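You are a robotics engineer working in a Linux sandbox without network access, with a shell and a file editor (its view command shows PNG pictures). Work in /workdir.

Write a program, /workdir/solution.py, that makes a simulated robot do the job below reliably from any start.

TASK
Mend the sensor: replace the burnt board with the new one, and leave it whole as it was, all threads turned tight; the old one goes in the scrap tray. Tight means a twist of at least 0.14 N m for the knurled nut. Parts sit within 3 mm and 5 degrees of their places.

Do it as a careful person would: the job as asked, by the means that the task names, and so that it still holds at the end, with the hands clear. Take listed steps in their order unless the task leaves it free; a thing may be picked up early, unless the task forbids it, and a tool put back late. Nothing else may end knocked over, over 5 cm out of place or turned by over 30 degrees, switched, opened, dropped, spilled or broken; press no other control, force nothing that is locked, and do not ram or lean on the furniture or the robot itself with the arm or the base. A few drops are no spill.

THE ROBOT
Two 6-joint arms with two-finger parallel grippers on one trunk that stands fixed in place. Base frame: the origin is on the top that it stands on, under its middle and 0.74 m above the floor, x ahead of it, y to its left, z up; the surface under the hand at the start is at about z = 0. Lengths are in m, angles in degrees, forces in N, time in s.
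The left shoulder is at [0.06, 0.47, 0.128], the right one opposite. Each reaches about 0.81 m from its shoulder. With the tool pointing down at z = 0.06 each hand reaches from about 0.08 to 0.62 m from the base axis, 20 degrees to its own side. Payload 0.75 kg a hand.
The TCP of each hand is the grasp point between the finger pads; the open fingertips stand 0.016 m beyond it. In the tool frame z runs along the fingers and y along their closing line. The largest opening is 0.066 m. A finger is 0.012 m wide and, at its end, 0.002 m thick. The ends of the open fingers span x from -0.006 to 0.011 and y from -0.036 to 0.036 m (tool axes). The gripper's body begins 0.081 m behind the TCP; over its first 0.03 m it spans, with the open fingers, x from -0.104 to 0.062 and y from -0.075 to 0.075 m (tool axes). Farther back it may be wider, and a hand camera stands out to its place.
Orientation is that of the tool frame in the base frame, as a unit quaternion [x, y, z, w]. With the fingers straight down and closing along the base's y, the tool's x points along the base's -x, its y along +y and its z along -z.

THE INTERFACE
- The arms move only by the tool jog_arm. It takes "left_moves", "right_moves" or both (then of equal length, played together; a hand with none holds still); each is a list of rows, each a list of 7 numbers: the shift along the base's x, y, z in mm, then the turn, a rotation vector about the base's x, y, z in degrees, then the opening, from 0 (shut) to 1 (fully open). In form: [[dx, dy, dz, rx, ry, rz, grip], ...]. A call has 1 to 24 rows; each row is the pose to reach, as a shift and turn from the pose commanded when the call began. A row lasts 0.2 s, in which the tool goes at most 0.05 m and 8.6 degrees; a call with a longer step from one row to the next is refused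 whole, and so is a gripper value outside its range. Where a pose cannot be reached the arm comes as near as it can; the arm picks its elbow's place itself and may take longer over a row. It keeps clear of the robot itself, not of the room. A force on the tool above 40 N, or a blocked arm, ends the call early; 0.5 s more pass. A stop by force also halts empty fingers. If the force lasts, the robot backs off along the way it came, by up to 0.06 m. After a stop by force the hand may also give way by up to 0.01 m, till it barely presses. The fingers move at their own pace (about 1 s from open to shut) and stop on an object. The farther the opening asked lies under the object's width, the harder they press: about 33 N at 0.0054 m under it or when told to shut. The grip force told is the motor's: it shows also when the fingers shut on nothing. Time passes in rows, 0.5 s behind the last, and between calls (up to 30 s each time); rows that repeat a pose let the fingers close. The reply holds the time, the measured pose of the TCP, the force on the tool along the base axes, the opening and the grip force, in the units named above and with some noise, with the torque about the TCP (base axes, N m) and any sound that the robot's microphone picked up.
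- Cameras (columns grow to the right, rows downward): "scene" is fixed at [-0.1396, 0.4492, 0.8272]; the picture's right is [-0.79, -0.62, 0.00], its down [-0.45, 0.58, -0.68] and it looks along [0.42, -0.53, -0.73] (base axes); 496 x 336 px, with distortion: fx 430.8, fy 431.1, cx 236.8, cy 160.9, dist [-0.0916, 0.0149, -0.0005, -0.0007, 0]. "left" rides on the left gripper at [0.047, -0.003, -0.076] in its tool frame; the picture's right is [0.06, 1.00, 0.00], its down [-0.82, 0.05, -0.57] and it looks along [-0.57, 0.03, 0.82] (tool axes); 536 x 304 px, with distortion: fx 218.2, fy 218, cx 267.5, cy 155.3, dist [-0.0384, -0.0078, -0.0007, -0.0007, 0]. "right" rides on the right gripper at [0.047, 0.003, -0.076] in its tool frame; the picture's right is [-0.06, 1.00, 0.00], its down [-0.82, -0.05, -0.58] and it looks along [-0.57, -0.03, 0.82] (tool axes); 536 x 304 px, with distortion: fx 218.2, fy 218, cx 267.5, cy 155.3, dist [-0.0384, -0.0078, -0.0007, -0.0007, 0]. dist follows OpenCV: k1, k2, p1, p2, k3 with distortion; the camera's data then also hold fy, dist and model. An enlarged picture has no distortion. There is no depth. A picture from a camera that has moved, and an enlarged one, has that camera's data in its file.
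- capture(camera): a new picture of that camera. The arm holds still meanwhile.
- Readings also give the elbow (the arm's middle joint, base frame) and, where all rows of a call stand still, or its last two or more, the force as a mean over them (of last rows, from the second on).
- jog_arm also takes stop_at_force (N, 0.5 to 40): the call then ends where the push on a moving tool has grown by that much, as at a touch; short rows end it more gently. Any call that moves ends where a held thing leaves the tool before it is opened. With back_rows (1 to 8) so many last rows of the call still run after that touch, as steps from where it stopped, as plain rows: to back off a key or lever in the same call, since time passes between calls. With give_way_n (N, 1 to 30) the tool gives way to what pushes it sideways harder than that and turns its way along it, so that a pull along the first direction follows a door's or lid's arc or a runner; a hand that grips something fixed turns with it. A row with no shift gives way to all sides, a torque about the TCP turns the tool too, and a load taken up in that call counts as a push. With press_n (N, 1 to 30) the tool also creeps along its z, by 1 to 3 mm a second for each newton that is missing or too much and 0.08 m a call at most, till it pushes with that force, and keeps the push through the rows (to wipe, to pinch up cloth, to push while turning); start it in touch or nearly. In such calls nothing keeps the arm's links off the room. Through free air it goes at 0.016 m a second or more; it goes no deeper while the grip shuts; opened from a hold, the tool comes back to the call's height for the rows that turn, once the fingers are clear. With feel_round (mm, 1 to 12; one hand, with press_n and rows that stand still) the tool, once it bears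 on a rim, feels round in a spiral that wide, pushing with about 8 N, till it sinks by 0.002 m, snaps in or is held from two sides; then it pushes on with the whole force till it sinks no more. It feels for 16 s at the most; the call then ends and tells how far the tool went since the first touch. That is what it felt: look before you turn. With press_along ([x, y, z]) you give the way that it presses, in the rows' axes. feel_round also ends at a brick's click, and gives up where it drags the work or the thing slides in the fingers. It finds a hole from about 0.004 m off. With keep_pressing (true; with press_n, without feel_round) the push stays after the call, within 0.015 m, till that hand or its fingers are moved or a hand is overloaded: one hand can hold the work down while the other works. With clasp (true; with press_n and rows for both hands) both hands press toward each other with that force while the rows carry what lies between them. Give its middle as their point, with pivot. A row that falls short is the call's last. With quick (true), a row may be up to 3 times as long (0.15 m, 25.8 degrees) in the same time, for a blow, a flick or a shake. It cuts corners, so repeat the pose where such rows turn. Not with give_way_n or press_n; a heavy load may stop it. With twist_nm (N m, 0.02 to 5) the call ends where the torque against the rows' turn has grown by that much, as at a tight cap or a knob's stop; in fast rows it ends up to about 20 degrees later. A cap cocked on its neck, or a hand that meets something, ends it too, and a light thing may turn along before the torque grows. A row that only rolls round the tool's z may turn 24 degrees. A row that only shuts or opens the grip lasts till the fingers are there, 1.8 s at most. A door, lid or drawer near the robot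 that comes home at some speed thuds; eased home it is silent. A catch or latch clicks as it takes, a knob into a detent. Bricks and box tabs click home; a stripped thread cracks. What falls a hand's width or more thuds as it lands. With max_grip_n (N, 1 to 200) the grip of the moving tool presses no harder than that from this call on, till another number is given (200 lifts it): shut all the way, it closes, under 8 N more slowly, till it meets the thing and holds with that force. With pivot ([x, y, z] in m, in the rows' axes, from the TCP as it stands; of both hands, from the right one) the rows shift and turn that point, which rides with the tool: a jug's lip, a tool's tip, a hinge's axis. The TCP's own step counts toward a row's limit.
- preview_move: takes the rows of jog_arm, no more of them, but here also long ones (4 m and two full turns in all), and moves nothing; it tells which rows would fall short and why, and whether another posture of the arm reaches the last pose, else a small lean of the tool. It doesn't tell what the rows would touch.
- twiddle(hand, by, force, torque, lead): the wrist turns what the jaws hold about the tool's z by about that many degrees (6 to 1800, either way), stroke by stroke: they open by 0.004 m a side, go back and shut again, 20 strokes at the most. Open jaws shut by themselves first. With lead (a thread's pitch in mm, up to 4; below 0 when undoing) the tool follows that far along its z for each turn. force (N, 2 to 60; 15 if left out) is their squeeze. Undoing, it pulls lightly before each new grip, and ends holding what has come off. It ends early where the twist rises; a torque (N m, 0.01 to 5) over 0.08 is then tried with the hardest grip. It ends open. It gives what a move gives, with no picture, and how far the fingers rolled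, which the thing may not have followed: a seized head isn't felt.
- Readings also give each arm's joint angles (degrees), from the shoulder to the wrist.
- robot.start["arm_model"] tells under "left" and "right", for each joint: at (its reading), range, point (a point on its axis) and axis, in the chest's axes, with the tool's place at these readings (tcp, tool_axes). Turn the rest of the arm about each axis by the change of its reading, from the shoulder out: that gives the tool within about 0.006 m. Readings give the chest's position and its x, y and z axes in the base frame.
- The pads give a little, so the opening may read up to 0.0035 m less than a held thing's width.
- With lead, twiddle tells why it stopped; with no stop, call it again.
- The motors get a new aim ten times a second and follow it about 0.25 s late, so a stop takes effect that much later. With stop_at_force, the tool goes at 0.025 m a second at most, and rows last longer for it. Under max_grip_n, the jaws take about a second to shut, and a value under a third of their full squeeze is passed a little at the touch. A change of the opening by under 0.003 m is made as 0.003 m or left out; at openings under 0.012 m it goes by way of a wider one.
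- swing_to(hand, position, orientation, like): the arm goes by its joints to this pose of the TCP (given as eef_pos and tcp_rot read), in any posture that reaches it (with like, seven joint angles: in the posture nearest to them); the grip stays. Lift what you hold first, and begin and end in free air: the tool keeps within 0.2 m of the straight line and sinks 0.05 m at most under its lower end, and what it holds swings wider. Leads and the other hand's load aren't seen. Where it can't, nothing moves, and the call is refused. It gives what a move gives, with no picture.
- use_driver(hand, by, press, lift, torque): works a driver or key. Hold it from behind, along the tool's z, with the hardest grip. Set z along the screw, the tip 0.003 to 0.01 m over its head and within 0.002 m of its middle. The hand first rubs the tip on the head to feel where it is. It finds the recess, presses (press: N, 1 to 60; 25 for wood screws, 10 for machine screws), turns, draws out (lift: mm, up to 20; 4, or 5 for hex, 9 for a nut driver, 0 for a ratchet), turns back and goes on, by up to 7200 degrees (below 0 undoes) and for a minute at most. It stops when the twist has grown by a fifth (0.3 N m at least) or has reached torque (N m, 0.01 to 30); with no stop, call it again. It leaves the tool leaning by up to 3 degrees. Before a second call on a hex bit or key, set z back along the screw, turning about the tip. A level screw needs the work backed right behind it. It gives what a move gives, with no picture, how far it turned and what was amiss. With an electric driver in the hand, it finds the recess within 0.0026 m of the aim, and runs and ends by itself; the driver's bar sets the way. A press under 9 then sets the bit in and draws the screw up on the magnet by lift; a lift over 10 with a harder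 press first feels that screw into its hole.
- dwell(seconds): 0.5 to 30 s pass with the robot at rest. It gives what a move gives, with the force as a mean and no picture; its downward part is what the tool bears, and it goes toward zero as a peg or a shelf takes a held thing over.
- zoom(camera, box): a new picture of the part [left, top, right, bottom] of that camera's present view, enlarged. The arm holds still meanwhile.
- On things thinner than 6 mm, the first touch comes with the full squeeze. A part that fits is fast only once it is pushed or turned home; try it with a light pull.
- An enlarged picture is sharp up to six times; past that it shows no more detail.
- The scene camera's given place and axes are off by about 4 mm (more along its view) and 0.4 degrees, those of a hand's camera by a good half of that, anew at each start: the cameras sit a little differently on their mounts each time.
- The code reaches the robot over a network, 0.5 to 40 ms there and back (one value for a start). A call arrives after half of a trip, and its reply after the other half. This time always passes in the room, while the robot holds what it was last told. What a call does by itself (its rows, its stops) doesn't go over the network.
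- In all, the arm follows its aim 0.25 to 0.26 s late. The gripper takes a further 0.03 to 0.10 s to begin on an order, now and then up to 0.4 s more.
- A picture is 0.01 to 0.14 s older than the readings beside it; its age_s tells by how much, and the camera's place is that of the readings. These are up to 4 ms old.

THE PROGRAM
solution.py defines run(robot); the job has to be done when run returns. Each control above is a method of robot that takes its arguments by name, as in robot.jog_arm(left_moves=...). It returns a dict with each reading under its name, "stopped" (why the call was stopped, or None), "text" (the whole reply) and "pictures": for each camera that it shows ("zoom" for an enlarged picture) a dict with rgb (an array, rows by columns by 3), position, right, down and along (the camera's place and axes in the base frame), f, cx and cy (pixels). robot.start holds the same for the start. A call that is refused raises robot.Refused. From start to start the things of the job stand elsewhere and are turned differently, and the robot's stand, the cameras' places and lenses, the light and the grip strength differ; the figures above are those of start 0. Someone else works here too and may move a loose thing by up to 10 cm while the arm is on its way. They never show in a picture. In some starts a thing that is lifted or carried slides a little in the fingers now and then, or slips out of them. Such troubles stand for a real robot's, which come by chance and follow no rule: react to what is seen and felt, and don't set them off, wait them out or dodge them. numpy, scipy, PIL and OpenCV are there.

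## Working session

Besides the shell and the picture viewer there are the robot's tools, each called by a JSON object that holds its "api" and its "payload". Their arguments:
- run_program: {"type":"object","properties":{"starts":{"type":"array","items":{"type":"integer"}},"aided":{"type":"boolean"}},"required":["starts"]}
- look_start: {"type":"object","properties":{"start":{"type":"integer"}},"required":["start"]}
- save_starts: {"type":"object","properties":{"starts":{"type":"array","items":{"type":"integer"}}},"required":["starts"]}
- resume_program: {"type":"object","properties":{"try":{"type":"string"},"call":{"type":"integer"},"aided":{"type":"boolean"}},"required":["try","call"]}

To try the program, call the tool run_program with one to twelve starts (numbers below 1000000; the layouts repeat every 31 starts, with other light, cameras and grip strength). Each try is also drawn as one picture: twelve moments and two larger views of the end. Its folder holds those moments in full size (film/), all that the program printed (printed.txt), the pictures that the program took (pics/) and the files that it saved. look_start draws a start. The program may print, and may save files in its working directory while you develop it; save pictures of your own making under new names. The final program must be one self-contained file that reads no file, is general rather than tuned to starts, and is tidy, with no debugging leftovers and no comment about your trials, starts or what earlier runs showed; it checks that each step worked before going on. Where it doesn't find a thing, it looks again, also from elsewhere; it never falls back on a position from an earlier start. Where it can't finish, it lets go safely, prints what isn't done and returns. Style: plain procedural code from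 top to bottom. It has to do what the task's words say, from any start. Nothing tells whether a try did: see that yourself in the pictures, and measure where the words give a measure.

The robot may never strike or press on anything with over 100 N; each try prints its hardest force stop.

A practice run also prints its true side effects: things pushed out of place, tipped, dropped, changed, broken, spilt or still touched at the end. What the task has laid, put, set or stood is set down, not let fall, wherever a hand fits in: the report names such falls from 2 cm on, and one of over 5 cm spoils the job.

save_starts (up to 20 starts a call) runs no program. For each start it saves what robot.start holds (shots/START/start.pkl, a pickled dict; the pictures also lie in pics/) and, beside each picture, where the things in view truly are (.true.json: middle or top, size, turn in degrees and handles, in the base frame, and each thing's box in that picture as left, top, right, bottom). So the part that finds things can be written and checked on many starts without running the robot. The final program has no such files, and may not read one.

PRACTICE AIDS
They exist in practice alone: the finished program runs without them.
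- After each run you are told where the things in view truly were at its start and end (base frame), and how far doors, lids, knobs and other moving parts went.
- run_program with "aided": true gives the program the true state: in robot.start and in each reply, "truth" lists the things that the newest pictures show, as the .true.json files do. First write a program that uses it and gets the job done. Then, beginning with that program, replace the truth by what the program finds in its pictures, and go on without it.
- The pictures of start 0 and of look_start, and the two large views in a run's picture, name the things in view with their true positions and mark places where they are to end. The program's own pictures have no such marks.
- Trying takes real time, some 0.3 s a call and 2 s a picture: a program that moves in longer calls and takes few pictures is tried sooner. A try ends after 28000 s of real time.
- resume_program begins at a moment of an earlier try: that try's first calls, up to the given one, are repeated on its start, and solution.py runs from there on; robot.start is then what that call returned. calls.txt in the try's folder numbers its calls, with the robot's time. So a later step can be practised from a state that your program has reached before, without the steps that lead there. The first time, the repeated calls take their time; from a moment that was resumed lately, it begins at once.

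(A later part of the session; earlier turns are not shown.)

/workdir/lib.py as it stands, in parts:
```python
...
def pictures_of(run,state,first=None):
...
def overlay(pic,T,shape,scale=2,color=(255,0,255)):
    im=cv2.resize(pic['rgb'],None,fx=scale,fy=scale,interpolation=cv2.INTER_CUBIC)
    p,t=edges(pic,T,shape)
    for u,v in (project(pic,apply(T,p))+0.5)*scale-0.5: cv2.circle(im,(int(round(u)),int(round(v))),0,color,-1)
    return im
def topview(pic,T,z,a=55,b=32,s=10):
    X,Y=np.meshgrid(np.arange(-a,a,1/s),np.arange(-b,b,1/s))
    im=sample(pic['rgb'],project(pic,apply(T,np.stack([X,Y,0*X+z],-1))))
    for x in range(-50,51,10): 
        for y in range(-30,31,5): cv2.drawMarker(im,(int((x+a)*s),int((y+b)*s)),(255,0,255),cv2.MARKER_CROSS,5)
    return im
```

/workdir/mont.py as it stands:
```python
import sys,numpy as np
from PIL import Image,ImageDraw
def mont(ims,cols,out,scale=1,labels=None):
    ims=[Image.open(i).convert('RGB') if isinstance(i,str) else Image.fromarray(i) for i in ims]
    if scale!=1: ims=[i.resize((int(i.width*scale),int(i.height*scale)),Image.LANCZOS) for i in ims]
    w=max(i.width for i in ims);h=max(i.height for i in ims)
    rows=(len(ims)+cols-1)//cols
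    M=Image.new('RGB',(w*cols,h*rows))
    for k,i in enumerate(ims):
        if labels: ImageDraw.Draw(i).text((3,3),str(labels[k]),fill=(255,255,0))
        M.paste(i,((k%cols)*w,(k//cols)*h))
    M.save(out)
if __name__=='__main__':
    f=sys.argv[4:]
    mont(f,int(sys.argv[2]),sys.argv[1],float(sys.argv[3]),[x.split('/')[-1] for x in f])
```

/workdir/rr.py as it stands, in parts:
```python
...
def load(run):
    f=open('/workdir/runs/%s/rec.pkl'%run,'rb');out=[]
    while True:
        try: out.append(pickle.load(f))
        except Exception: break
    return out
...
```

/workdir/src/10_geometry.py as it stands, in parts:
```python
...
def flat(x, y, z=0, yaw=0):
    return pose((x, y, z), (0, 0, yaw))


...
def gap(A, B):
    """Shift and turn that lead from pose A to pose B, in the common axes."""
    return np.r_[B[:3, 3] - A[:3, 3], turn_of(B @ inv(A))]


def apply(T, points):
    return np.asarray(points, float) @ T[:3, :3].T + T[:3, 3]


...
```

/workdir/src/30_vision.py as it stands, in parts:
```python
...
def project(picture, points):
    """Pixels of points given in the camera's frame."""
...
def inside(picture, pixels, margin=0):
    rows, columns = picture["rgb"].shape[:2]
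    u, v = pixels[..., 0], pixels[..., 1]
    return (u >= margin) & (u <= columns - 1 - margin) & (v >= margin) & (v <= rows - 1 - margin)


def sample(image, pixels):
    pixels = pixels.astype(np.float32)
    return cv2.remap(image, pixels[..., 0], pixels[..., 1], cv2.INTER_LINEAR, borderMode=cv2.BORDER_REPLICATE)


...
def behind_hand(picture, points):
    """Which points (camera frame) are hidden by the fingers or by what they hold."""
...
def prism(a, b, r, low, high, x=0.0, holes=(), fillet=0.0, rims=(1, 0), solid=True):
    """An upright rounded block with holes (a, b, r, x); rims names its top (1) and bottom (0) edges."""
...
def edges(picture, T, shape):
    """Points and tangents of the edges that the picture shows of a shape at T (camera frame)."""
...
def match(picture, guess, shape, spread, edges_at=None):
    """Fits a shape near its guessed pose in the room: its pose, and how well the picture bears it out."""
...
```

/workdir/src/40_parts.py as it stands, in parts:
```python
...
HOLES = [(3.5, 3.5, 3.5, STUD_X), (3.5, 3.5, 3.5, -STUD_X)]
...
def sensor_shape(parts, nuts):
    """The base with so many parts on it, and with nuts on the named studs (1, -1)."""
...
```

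```bash
cd /workdir && cat > v1.py <<'E'
from lib import *
L=[0,2,13,14,16,17,20,23,25,26,27,30]
ims=[];lab=[]
for s in (0,14,23):
    out,T=pickle.load(open('runs/015_start%d/survey.pkl'%s,'rb'))
    for tag,p in out:
        if tag in('left','right'): ims.append(p['rgb']);lab.append('%d %s'%(s,tag))
mont(ims,3,'tmp/m.png',1,lab)
ims=[];lab=[]
for s in (0,14,23):
    out,T=pickle.load(open('runs/015_start%d/survey.pkl'%s,'rb'))
    for tag,p in out:
        if tag not in('left','right'): ims.append(p['rgb']);lab.append('%d %s'%(s,tag))
mont(ims,4,'tmp/m2.png',0.8,lab)
print(T)
print([ (t,p['rgb'].shape) for t,p in out])
E
python3 v1.py
```

```text
{'sensor base': {'name': 'sensor base', 'centre': [0.359, 0.052, 0.041], 'size': [0.124, 0.084, 0.082], 'yaw': -98.0, 'tilt': 0, 'foot_top_z': [0.0, 0.082]}, 'board': {'name': 'board', 'centre': [0.324, 0.235, 0.008], 'size': [0.096, 0.05, 0.015], 'yaw': -97.0, 'tilt': 0, 'foot_top_z': [0.0, 0.015]}, 'lamp frame': {'name': 'lamp frame', 'centre': [0.359, 0.052, 0.036], 'size': [0.096, 0.044, 0.014], 'yaw': -98.0, 'tilt': 0, 'foot_top_z': [0.029, 0.043]}, 'acrylic window': {'name': 'acrylic window', 'centre': [0.359, 0.052, 0.047], 'size': [0.096, 0.05, 0.008], 'yaw': -98.0, 'tilt': 0, 'foot_top_z': [0.043, 0.051]}, 'gel carrier': {'name': 'gel carrier', 'centre': [0.359, 0.052, 0.06], 'size': [0.096, 0.044, 0.019], 'yaw': -98.0, 'tilt': 0, 'foot_top_z': [0.051, 0.07]}, 'sensor bezel': {'name': 'sensor bezel', 'centre': [0.359, 0.052, 0.063], 'size': [0.096, 0.05, 0.008], 'yaw': -98.0, 'tilt': 0, 'foot_top_z': [0.059, 0.067]}, 'knurled nut': {'name': 'knurled nut', 'centre': [0.354, 0.014, 0.073], 'size': [0.02, 0.02, 0.013], 'yaw': -98.0, 'tilt': 0, 'foot_top_z': [0.067, 0.08]}, 'burnt board': {'name': 'burnt board', 'centre':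 [0.359, 0.052, 0.028], 'size': [0.096, 0.05, 0.015], 'yaw': -98.0, 'tilt': 0, 'foot_top_z': [0.02, 0.035]}, 'scrap': {'name': 'scrap', 'top': [0.331, -0.285, 0.004], 'size': [0.144, 0.094], 'yaw': -78.0}, 'touch sensor leaflet': {'name': 'touch sensor leaflet', 'centre': [0.534, 0.041, 0.133], 'size': [0.42, 0.193, 0.265], 'yaw': -93.0, 'tilt': 0, 'foot_top_z': [0.0, 0.265]}, 'scrap tray': {'name': 'scrap tray', 'centre': [0.331, -0.285, 0.013], 'size': [0.15, 0.1, 0.025], 'yaw': -78.0, 'tilt': 0, 'foot_top_z': [0.0, 0.025]}, 'backdrop cloth': {'name': 'backdrop cloth', 'centre': [0.324, 0.458, 0.02], 'corners': [[0.223, 0.533, 0.005], [0.236, 0.399, 0.008], [0.404, 0.368, 0.012], [0.436, 0.551, 0.025]], 'top_z': 0.068, 'own_corners': [[0.223, 0.533, 0.005], [0.269, 0.437, 0.001], [0.374, 0.367, 0.001], [0.364, 0.578, 0.001]], 'lies_open': 0.28}}
[('left', (304, 536, 3)), ('left', (304, 536, 3)), ('left', (304, 536, 3)), ('board', (306, 536, 3)), ('board', (306, 536, 3)), ('right', (304, 536, 3)), ('right', (304, 536, 3)), ('right', (304, 536, 3)), ('scrap tray', (306, 536, 3)), ('scrap tray', (306, 536, 3))]
```

View /workdir/tmp/m.png

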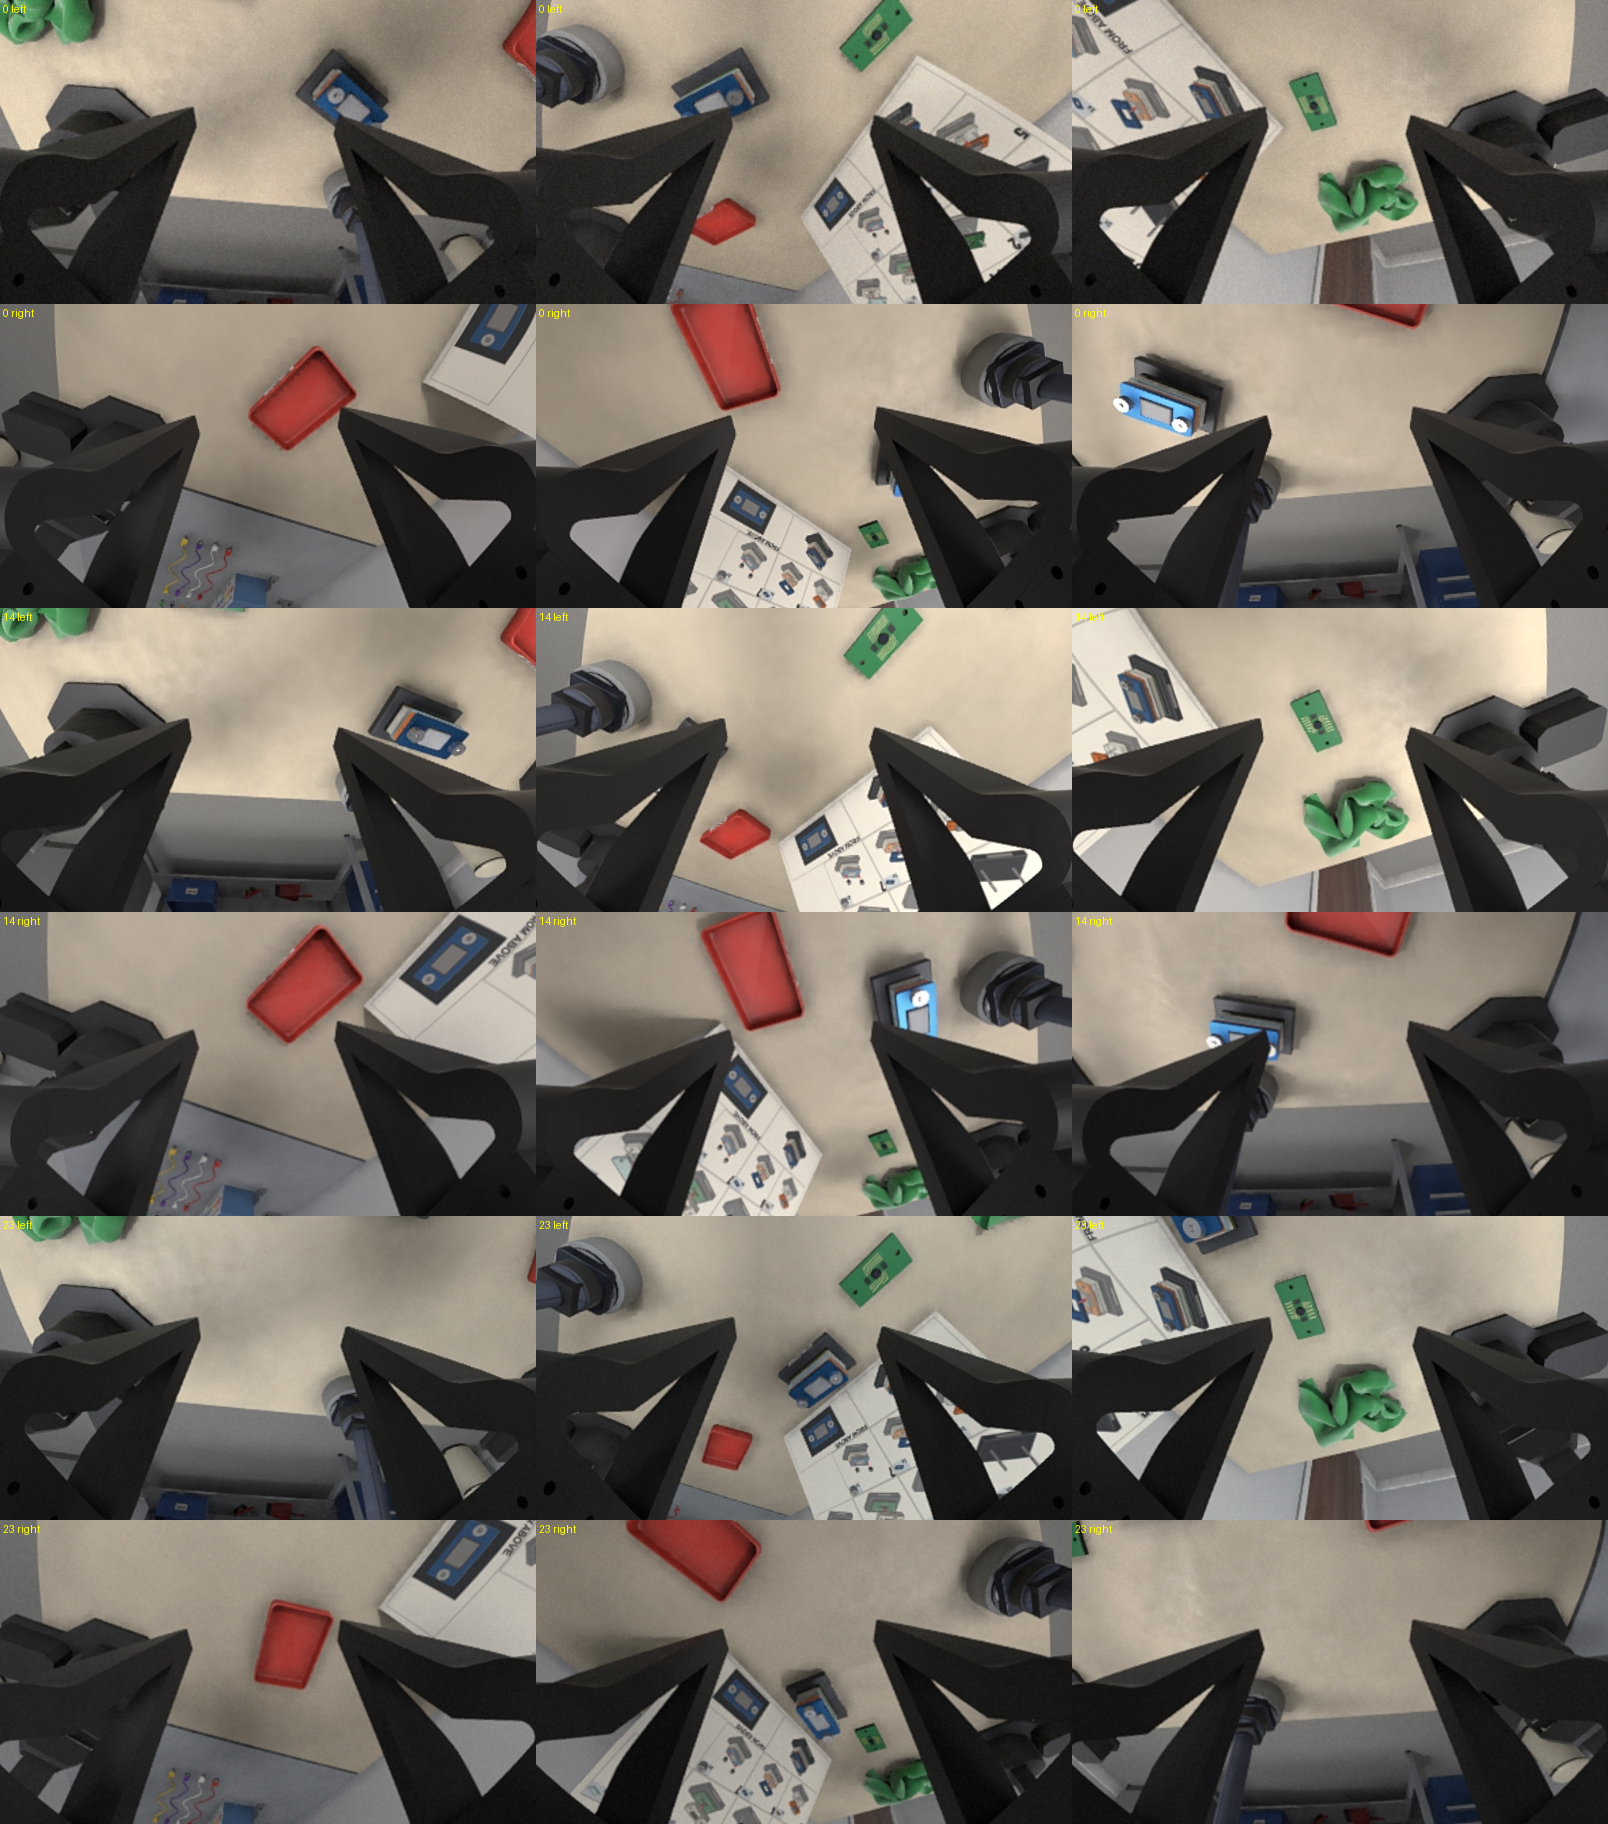

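View /workdir/tmp/m2.png

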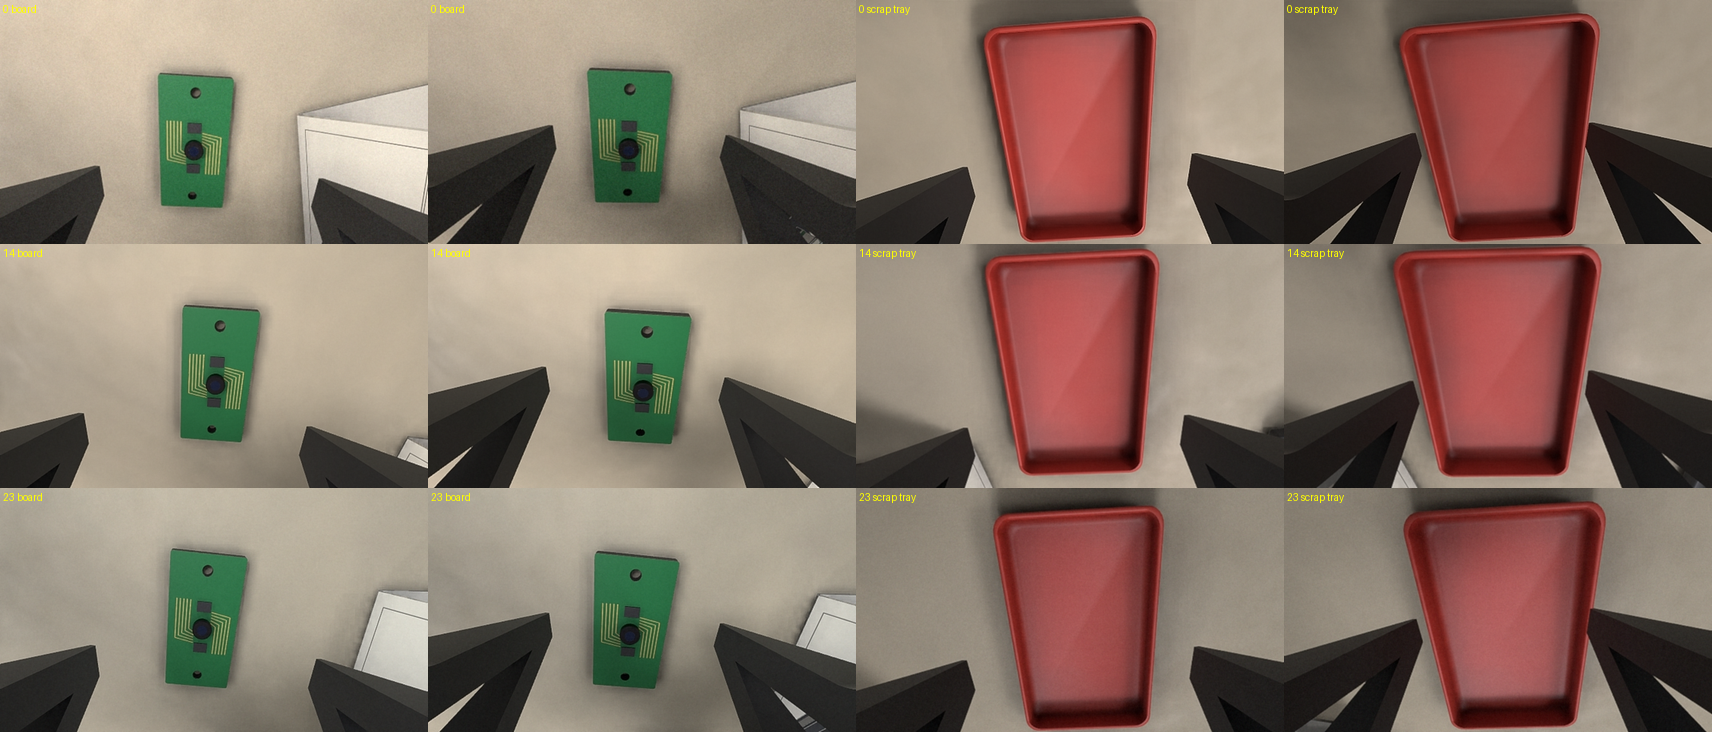

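```bash
cd /workdir && cat > v2.py <<'E'
from lib import *
ims=[]
out,T=pickle.load(open('runs/015_start14/survey.pkl','rb'))
p=[p for t,p in out if t=='board'][1]
c=T['board']['centre'];P=flat(c[0]*1000,c[1]*1000,0,T['board']['yaw'])
f=match(p,P,[prism(48,25,1,0,9,holes=HOLES)],(7,7,7,3,3,3));print(f['score'],gap(P,f['pose']))
ims.append(topview(p,f['seen'],9,s=7))
p=[p for t,p in out if t=='scrap tray'][0]
c=T['scrap tray']['centre'];P=flat(c[0]*1000,c[1]*1000,0,T['scrap tray']['yaw'])
TR=[prism(75,50,8,0,25,holes=[(72,47,5,0)],rims=(1,))]
f=match(p,P,TR,(7,7,7,3,3,3));print(f['score'],gap(P,f['pose']))
ims.append(overlay(p,f['seen'],TR,1.5))
arm,pics=pictures_of('014_start0','014_start0/state%s'%sorted(int(x.split('state')[1][:-4]) for x in glob.glob('runs/014_start0/state*.pkl'))[-1])
ks=sorted(pics);print(ks)
ims+= [cv2.resize(pics[k]['rgb'],None,fx=1.5,fy=1.5) for k in ks[-2:]]
mont(ims,2,'tmp/m.png')
E
python3 v2.py; ls runs/014_start0; cat runs/014_start0/printed.txt | tail -30
```

```text
0.9124361276626587 [ 4.74 -0.41 -1.08  0.67 -1.79  0.07]
0.9234108924865723 [ 0.65 -2.97 -7.2   2.69  0.09 -1.47]
[16, 18, 27, 119, 122, 124, 139, 140, 149, 152, 154, 172, 173, 182, 185, 187, 200, 201, 214, 217, 219, 246, 247, 257, 260, 262, 276, 277, 286, 289, 291]
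calls.txt
film
film.png
pics
printed.txt
rec.pkl
solution.py
state120.pkl
state150.pkl
state183.pkl
state215.pkl
state258.pkl
state287.pkl
state291.pkl
    true ('base', [182, 65, 41], -118.0, 0) ('nut', [82, 237, 7], 110.0, 0) ('nut', [165, 31, 80], -67.0, 0)
[109] up t360 [ 0.4 -0.3  2.1  0.1 -0.2  0.1] sl [-0.2 -0.7 -0.   0.1 -0.2  0. ] F [ 0. -1. -6.] Tz 0.04 w17.5 32.7 
    true ('base', [182, 65, 41], -118.0, 0) ('nut', [82, 237, 7], 110.0, 0) ('nut', [166, 31, 98], -67.0, 0)
[114] down t370 [-0.2  1.4  0.7  0.2 -0.   0.2] sl [-0.   1.1  0.5 -0.1 -0.9 -0.1] F [-1.  3. 14.] Tz 0.03 w17.5 32.9 
    true ('nut', [82, 237, 7], 110.0, 0) ('nut', [136, 262, 7], 113.0, 0)
bezel True
[137] shut t389 [-2.7 -0.6  0.2 -0.1  0.  -0.5] sl [-0.3  0.   0.  -0.1 -0.1  0. ] F [-0.  1.  1.] Tz 0.01 w49.8 22.1 
[138] up t391 [-0.8  0.4 -2.7  0.6  0.  -0.2] sl [-0.3 -1.1 -0.5 -0.1  0.1  0.2] F [ 0. -0. -6.] Tz -0.02 w49.8 21.5 
    true ('base', [182, 65, 41], -118.0, 0)
[144] down t396 [ 0.2 -1.9  0.5  0.  -0.3  0. ] sl [-0.4  0.7  0.9  0.6 -0.6 -0.8] F [-0. -0.  8.] Tz -0.02 w49.8 21.4 
gel carrier True
[170] shut t417 [-1.8  0.4  0.   0.3  0.3 -0.6] sl [-0.3 -0.   0.1 -0.  -0.4  0.1] F [-2.  2. -1.] Tz 0.02 w43.7 21.7 
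[171] up t420 [ 0.4 -1.  -0.8  0.4 -0.3 -0.3] sl [-0.3 -1.1 -0.   0.2 -0.   0.1] F [ 1. -1. -6.] Tz -0.01 w43.7 22.5 
    true ('base', [182, 65, 41], -118.0, 0)
[177] down t426 [ 0.1  0.4  0.9 -0.2 -0.2  0.1] sl [ 0.1  1.   0.3  0.3 -0.3 -0.3] F [-4.  6.  9.] Tz -0.02 w43.7 22.3 
window True
[198] shut t444 [-2.1  0.2  0.   0.4 -0.1 -0. ] sl [-0.2 -0.   0.1 -0.1 -0.2  0. ] F [-1.  1. -0.] Tz 0.02 w49.4 22.4 
[199] up t447 [-2.1 -0.3 -2.9  0.1  0.3 -0. ] sl [-0.3 -0.9 -0.7 -0.   0.6 -0.3] F [ 0. -0. -6.] Tz 0.03 w49.4 22.4 
    true ('base', [182, 65, 41], -118.0, 0)
[209] down t456 [ 0.   0.7  0.9  0.  -0.4 -0.2] sl [ 0.   1.1  0.2  0.1 -0.2 -0.2] F [ 1. -2.  7.] Tz -0.02 w49.4 21.8 
lamp frame False
[244] shut t485 [-2.2  1.  -2.4  0.3  0.2  0. ] sl [-0.   0.  -0.2 -0.   0.1 -0. ] F [ 1. -2. -1.] Tz 0.0 w43.3 22.1 
[245] up t488 [ 0.5  0.8 -2.9  0.6  0.1 -0.2] sl [-0.1 -1.1 -0.4 -0.1  0.1  0. ] F [-0. -1. -6.] Tz 0.06 w43.3 22.6 
    true ('base', [182, 65, 41], -118.0, 0)
[252] down t497 [-0.5  1.  -0.8 -0.   0.1 -0.4] sl [ 0.   0.9  0.3  0.1 -0.4  0.4] F [ 0. -1.  6.] Tz -0.01 w43.3 21.9 
board True
[274] shut t518 [-2.2 -0.1 -0.9  0.1 -0.2 -0.3] sl [-0.3 -0.   0.  -0.1 -0.3  0. ] F [-2.  4.  0.] Tz 0.02 w50.2 21.9 
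[275] up t521 [ -2.   -2.1 -11.8   0.7   0.2  -0.2] sl [-0.4 -0.1  0.4  0.2  0.7 -0.4] F [-0.  2. -1.] Tz 0.01 w17.1 0.1 stopped in row 14 (left hand): the held thing left the tool; the commanded pose is now the measured one
    true ('base', [182, 65, 41], -118.0, 0)
[281] down t527 [-0.4  2.1 -0.1  0.1 -0.2  0.4] sl [-0.   1.3  0.2  0.1 -0.7 -0.6] F [ 1. -0.  4.] Tz 0.03 w0.0 25.9 
```

View /workdir/tmp/m.png

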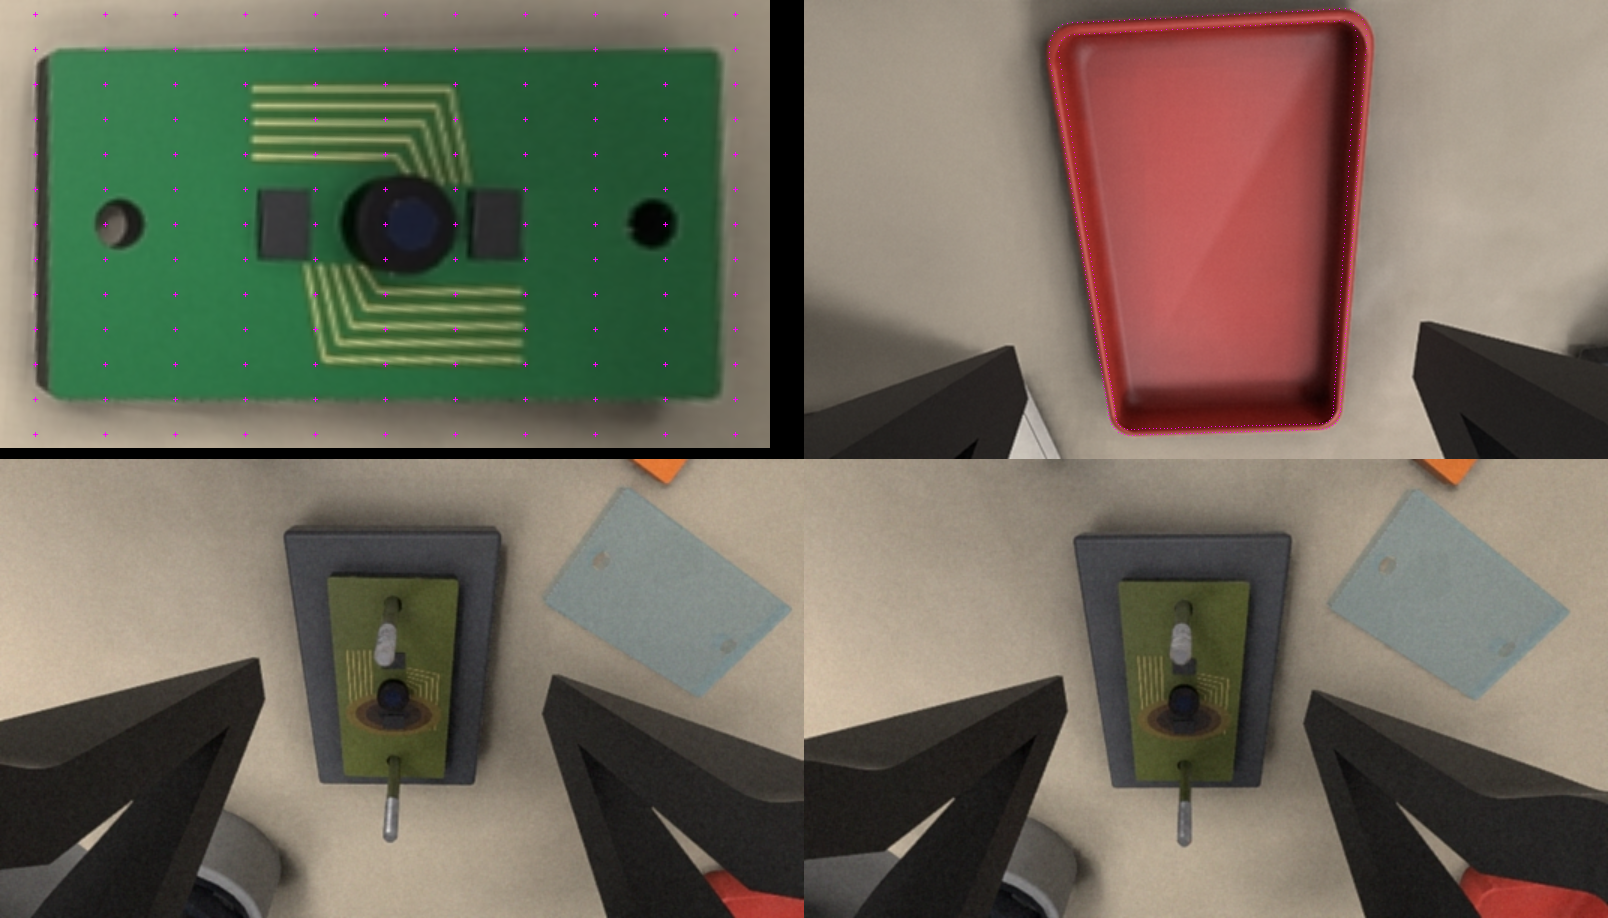

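```bash
cd /workdir && cat > v3.py <<'E'
from lib import *
import json,os
print(os.listdir('shots/0'),os.listdir('shots/0/pics') if os.path.exists('shots/0/pics') else '')
for s in range(31):
    T={}
    for f in glob.glob('shots/%d/**/*.true.json'%s,recursive=True):
        d=json.load(open(f));d=d if isinstance(d,list) else d.get('things',d)
        for t in d: T[t['name']]=t
    g=lambda n:([round(1000*c) for c in T[n]['centre'][:2]]+[round(T[n].get('yaw',0))]) if n in T else None
    b=g('sensor base');
    S=flat(b[0],b[1],0,b[2]);n=apply(S,[(38,0,0),(-38,0,0)])[:,:2]
    lf=g('touch sensor leaflet');Lf=flat(lf[0],lf[1],0,lf[2]);nl=apply(inv(Lf),np.c_[n,[0,0]])
    print(s,'S',b,'B',g('board'),'T',g('scrap tray'),'L',lf,'mast',norm(n,axis=1).round(),'leaf',(abs(nl[:,1])-96).round(),'reach',round(min(np.hypot(b[0]-60,b[1]-470),np.hypot(b[0]-60,b[1]+470))))
E
python3 v3.py
```

```text
['start.pkl', 'pics'] ['000_scene.png', '000_left.json', '000_left.png', '000_scene.json', '000_scene.true.json', '000_right.true.json', '000_right.png', '000_left.true.json', '000_right.json']
0 S [186, 66, -121] B [330, 262, -96] T [312, -246, -110] L [534, 88, -81] mast [170. 228.] leaf [276. 227.] reach 423
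1 S [231, 63, -71] B [298, 328, -87] T [286, -178, -111] L [563, -38, -81] mast [245. 240.] leaf [210. 223.] reach 441Traceback (most recent call last):
  File "/workdir/v3.py", line 12, in <module>
    lf=g('touch sensor leaflet');Lf=flat(lf[0],lf[1],0,lf[2]);nl=apply(inv(Lf),np.c_[n,[0,0]])
                                         ~~^^^
TypeError: 'NoneType' object is not subscriptable
```

```bash
cd /workdir && cat > v4.py <<'E'
from lib import *
def feat(rgb,table):
    d=np.log(rgb+8.0)-np.log(table+8.0)
    u=(d[...,0]-d[...,2])/1.414;v=(d[...,0]+d[...,2]-2*d[...,1])/2.449
    return np.stack([np.degrees(np.arctan2(v,u))%360,np.hypot(u,v),d.mean(-1)],-1)
def table(p):
    X,Y=np.meshgrid(np.arange(60,400,5.),np.arange(-400,400,5.));c=apply(inv(p['pose']),np.stack([X,Y,0*X],-1));px=project(p,c)
    ok=inside(p,px)&(c[...,2]>0)&~behind_hand(p,c);return np.median(sample(p['rgb'],px)[ok],0)
def col(p,T,pts):
    c=apply(T,np.array(pts,float)[None]);px=project(p,c);ok=inside(p,px)&~behind_hand(p,c)
    if ok.sum()<2: return None
    return np.median(feat(sample(cv2.blur(p['rgb'],(3,3)),px)[ok].astype(float),table(p)),0)
L=[0,2,13,14,16,17,20,23,25,26,27,30]
ends=lambda z:[(x,y,z) for x in(-40,-30,30,40) for y in(-15,15)]
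for s in L:
    out,T=pickle.load(open('runs/015_start%d/survey.pkl'%s,'rb'));line=[]
    for name,shape,z in(('board',[prism(48,25,1,0,9,holes=HOLES)],9),('scrap tray',[prism(75,50,8,0,25,holes=[(72,47,5,0)],rims=(1,))],4),('sensor base',sensor_shape(5,(1,-1)),67)):
        c=T[name]['centre'];P=flat(c[0]*1000,c[1]*1000,0,T[name]['yaw']);r=[]
        for t,p in out:
            if t not in('left','right'):continue
            p.pop('maps',0)
            if len(edges(p,inv(p['pose'])@P,shape)[0])<150: continue
            f=match(p,P,shape,(10,10,10,3,3,3))
            if f['score']>0.6:
                k=col(p,f['seen'],ends(z))
                if k is not None:r.append('%.0f/%.2f/%.1f'%tuple(k))
        line.append(name[:6]+' '+' '.join(r))
    print(s,table(out[1][1]),table(out[6][1]),' | '.join(line))
arm,pics=pictures_of('014_start0','014_start0/state291')
mont([pics[k]['rgb'] for k in(18,124,154,187,219,262,291,152,185)],3,'tmp/m.png',1)
for k in (18,124,154,187,219,262,291):
    p=pics[k];r=[]
    for t in p['truth']:
        if 'centre' in t and t['name'] in('knurled nut','sensor bezel','gel carrier','acrylic window','lamp frame','burnt board','sensor base'):
            c=t['centre'];P=flat(c[0]*1000,c[1]*1000,1000*t['foot_top_z'][0],t['yaw'])
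            pts=[(x,y,13) for x in(-5,5) for y in (-5,5)] if 'nut' in t['name'] else [(x,y,20) for x in(-55,55) for y in (-35,35)] if 'base' in t['name'] else ends(9)
            kk=col(p,inv(p['pose'])@P,pts)
            if kk is not None:r.append(t['name'].split()[-1]+'@%d %.0f/%.2f/%.1f'%(P[2,3],*kk))
    print(k,table(p),r)
E
python3 v4.py
```

```text
0 [162. 146. 128.] [189. 174. 154.] board 231/0.55/-0.5 232/0.48/-0.6 235/0.50/-0.8 | scrap  29/0.74/-0.5 31/0.69/-0.5 32/0.66/-0.5 | sensor 186/0.95/-1.0 185/0.91/-0.9 186/0.72/-0.0
2 [163. 149. 131.] [215. 202. 178.] board 233/0.54/-0.6 233/0.47/-0.6 | scrap  30/0.73/-0.6 30/0.74/-0.7 30/0.71/-0.7 | sensor 185/0.90/-1.1 186/0.78/-0.2 185/0.86/-0.3
13 [161. 145. 128.] [177. 169. 156.] board 227/0.34/-0.4 232/0.53/-0.6 231/0.39/-0.5 234/0.49/-0.6 | scrap  29/0.73/-0.6 30/0.72/-0.6 | sensor 182/0.74/-1.0 183/0.85/-1.1 185/0.83/-0.3 186/0.75/-0.1
14 [185. 168. 147.] [177. 164. 148.] board 231/0.52/-0.5 231/0.43/-0.5 234/0.50/-0.7 | scrap  28/0.75/-0.7 30/0.74/-0.5 32/0.65/-0.4 33/0.61/-0.5 33/0.57/-0.5 | sensor 185/0.91/-1.1 189/0.63/0.1 186/0.78/-0.1
16 [164. 137. 117.] [192. 176. 157.] board 232/0.50/-0.5 231/0.41/-0.5 236/0.46/-0.7 | scrap  28/0.72/-0.6 29/0.73/-0.5 31/0.65/-0.5 33/0.58/-0.5 33/0.59/-0.5 | sensor 185/0.83/-0.1 185/0.90/-0.4 184/0.81/-0.4
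17 [133. 123. 111.] [177. 161. 142.] board 232/0.55/-0.5 233/0.50/-0.6 236/0.45/-0.9 | scrap  29/0.75/-0.6 29/0.74/-0.6 33/0.63/-0.4 33/0.59/-0.4 | sensor 186/0.84/-0.2 186/0.92/-0.5 184/0.86/-0.5 180/0.63/-0.4
20 [171. 158. 139.] [179. 164. 146.] board 231/0.43/-0.5 | scrap  29/0.74/-0.6 29/0.72/-0.5 32/0.64/-0.4 34/0.58/-0.4 32/0.62/-0.5 | sensor 186/0.94/-0.9 185/0.92/-1.0
23 [149. 139. 125.] [147. 137. 123.] board 231/0.55/-0.5 233/0.48/-0.6 234/0.53/-0.8 | scrap  29/0.74/-0.6 30/0.73/-0.6 30/0.73/-0.6 | sensor 186/0.95/-1.0 173/0.22/-0.3 184/0.84/-0.7
25 [147. 135. 121.] [182. 166. 148.] board 232/0.55/-0.6 232/0.46/-0.6 234/0.54/-0.7 | scrap  30/0.74/-0.5 31/0.68/-0.5 32/0.65/-0.5 | sensor 188/0.70/0.1 185/0.81/-0.1
26 [156. 138. 117.] [171. 154. 136.] board 232/0.56/-0.7 232/0.46/-0.6 236/0.47/-0.7 | scrap  29/0.75/-0.6 29/0.72/-0.5 31/0.66/-0.5 32/0.61/-0.5 | sensor 173/0.49/-0.9 185/0.78/-0.1 185/0.85/-0.2
27 [143. 134. 120.] [166. 152. 136.] board 231/0.54/-0.5 231/0.47/-0.6 236/0.54/-0.7 | scrap  30/0.75/-0.7 29/0.75/-0.6 31/0.68/-0.5 31/0.63/-0.5 | sensor 186/0.98/-1.3 185/0.90/-1.3 185/0.85/-0.3 187/0.69/0.1
30 [165. 147. 129.] [165. 153. 139.] board 231/0.52/-0.5 231/0.41/-0.5 236/0.50/-0.7 | scrap  29/0.72/-0.6 31/0.69/-0.5 31/0.66/-0.5 | sensor 186/0.95/-1.3 186/0.93/-1.3 185/0.83/-0.2 189/0.70/0.0
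18 [101.  93.  83.] ['base@0 173/0.16/-0.4', 'frame@29 186/0.92/-0.7', 'window@43 177/0.52/-0.5', 'carrier@51 186/0.54/-0.5', 'bezel@59 182/0.64/-0.5', 'nut@88 169/0.13/-0.4', 'board@20 186/0.95/-0.6']
124 [164. 151. 134.] ['base@0 171/0.20/-0.7', 'frame@29 179/0.54/-0.7', 'window@43 185/0.90/-0.8', 'carrier@51 186/0.94/-0.9', 'bezel@59 185/0.91/-0.9', 'board@20 177/0.53/-0.6']
154 [168. 154. 135.] ['base@0 170/0.17/-0.7', 'frame@29 164/0.37/-0.4', 'window@43 8/0.62/-0.4', 'carrier@51 358/0.68/-0.5', 'board@20 85/0.38/-0.4']
187 [156. 145. 131.] ['base@0 172/0.15/-0.7', 'frame@29 186/0.18/-0.0', 'window@43 187/0.18/-0.0', 'board@20 186/0.19/-0.0']
219 [156. 144. 133.] ['base@0 177/0.13/-0.7', 'frame@29 180/0.07/0.1', 'window@0 193/0.14/-0.0', 'board@20 180/0.07/0.1']
262 [160. 150. 136.] ['base@0 172/0.12/-0.7', 'window@0 189/0.14/-0.0', 'board@20 316/0.31/-0.8']
291 [151.5 141.5 127. ] ['base@0 171/0.15/-0.6', 'window@0 188/0.14/-0.0', 'board@20 317/0.33/-0.7']
```

View /workdir/tmp/m.png

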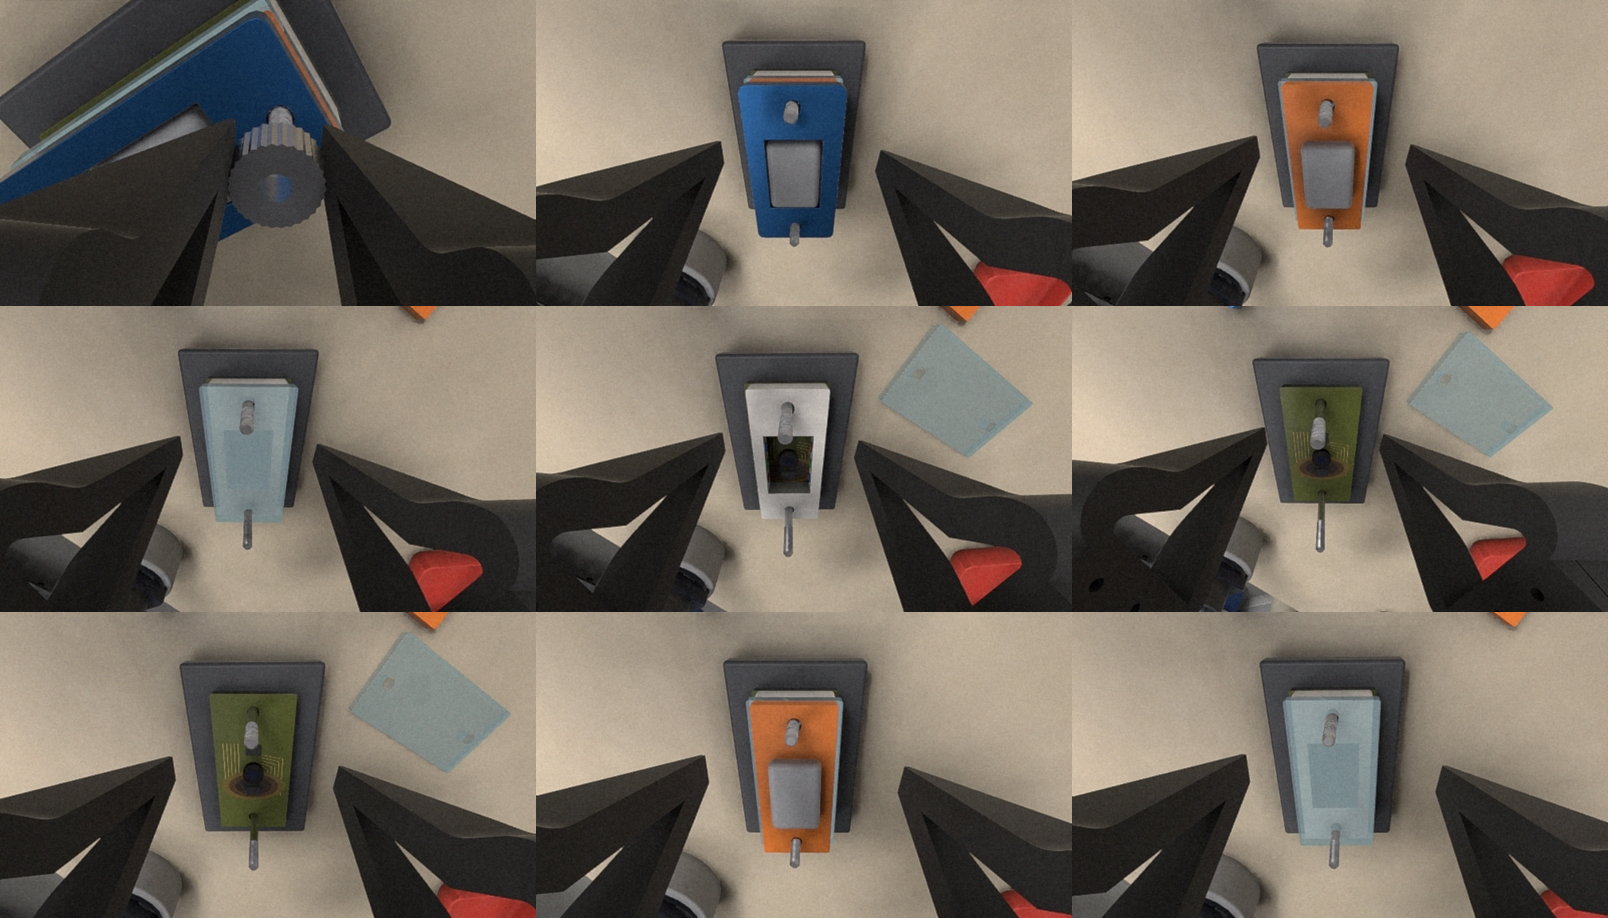

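```bash
cd /workdir && sed -i "s/lf=g('touch sensor leaflet');/lf=g('touch sensor leaflet') or [999,0,-90];/; s/^print(os.*//" v3.py && python3 v3.py
```

```text
0 S [186, 66, -121] B [330, 262, -96] T [312, -246, -110] L [534, 88, -81] mast [170. 228.] leaf [276. 227.] reach 423
1 S [231, 63, -71] B [298, 328, -87] T [286, -178, -111] L [563, -38, -81] mast [245. 240.] leaf [210. 223.] reach 441
2 S [144, -151, -133] B [312, 210, -89] T [334, -361, -120] L [999, 0, -90] mast [214. 210.] leaf [785. 733.] reach 330
3 S [222, 17, -112] B [328, 316, -89] T [319, -239, -67] L [531, 128, -83] mast [209. 242.] leaf [243. 206.] reach 481
4 S [154, 17, -131] B [320, 257, -103] T [333, -240, -101] L [541, 124, -104] mast [130. 185.] leaf [271. 236.] reach 463
5 S [143, -44, -115] B [302, 282, -96] T [304, -238, -106] L [548, 41, -77] mast [149. 159.] leaf [341. 294.] reach 434
6 S [159, -37, -143] B [303, 295, -92] T [334, -193, -60] L [547, 61, -92] mast [142. 190.] leaf [318. 259.] reach 444
7 S [329, 32, -89] B [318, 279, -88] T [286, -228, -104] L [557, 4, -76] mast [330. 336.] leaf [127. 110.] reach 514
8 S [156, 15, -130] B [332, 251, -107] T [299, -201, -113] L [530, 41, -97] mast [132. 186.] leaf [293. 251.] reach 465
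9 S [143, 142, -139] B [290, 269, -106] T [333, -124, -83] L [562, 68, -92] mast [164. 239.] leaf [353. 298.] reach 338
10 S [149, -41, -134] B [291, 300, -92] T [282, -213, -100] L [529, 148, -100] mast [140. 176.] leaf [267. 224.] reach 438
11 S [154, -38, -113] B [305, 312, -89] T [288, -193, -90] L [550, 76, -107] mast [157. 169.] leaf [253. 245.] reach 442
12 S [157, 77, -126] B [320, 244, -105] T [301, -188, -129] L [540, 126, -89] mast [142. 209.] leaf [311. 265.] reach 405
13 S [288, -70, -45] B [248, 208, -85] T [279, -331, -78] L [505, -49, -82] mast [329. 265.] leaf [ 99. 145.] reach 460
14 S [135, -45, -103] B [292, 282, -94] T [296, -206, -107] L [518, 16, -96] mast [151. 144.] leaf [283. 274.] reach 432
15 S [296, 30, -59] B [312, 327, -97] T [303, -148, -82] L [539, 7, -105] mast [316. 283.] leaf [117. 172.] reach 499
16 S [110, 196, -137] B [294, 298, -90] T [268, -200, -60] L [554, 133, -92] mast [189. 261.] leaf [377. 323.] reach 279
17 S [133, 170, -154] B [333, 270, -102] T [325, -137, -95] L [548, 166, -89] mast [182. 251.] leaf [353. 284.] reach 309
18 S [175, -43, -134] B [332, 199, -97] T [274, -241, -80] L [563, -4, -105] mast [164. 202.] leaf [287. 250.] reach 442
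19 S [154, 129, -127] B [327, 257, -106] T [289, -174, -90] L [541, 151, -87] mast [164. 238.] leaf [316. 267.] reach 354
20 S [345, 93, -76] B [285, 286, -82] T [277, -201, -74] L [548, 39, -98] mast [359. 360.] leaf [ 98. 127.] reach 473
21 S [181, 34, -140] B [333, 323, -88] T [301, -140, -93] L [545, -27, -76] mast [152. 218.] leaf [277. 208.] reach 452
22 S [195, -71, -93] B [308, 287, -91] T [327, -144, -83] L [547, -29, -103] mast [222. 200.] leaf [231. 244.] reach 421
23 S [359, 52, -98] B [324, 235, -97] T [331, -285, -78] L [534, 41, -93] mast [354. 375.] leaf [83. 76.] reach 514
24 S [160, 79, -118] B [287, 242, -98] T [319, -107, -81] L [552, 149, -88] mast [149. 210.] leaf [317. 279.] reach 404
25 S [136, -71, -126] B [309, 211, -95] T [293, -248, -88] L [530, 67, -69] mast [153. 163.] leaf [353. 289.] reach 406
26 S [120, -156, -143] B [294, 195, -91] T [298, -223, -79] L [999, 0, -90] mast [200. 201.] leaf [813. 753.] reach 320
27 S [221, -11, -112] B [314, 306, -86] T [309, -195, -68] L [525, -21, -87] mast [212. 236.] leaf [223. 191.] reach 486
28 S [205, 95, -107] B [336, 293, -100] T [317, -200, -75] L [561, 12, -105] mast [203. 253.] leaf [271. 268.] reach 402
29 S [221, 38, -93] B [309, 316, -85] T [331, -131, -107] L [549, 121, -85] mast [219. 236.] leaf [243. 233.] reach 461
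30 S [238, 3, -83] B [291, 300, -87] T [333, -228, -83] L [542, 11, -100] mast [245. 237.] leaf [191. 213.] reach 500
```

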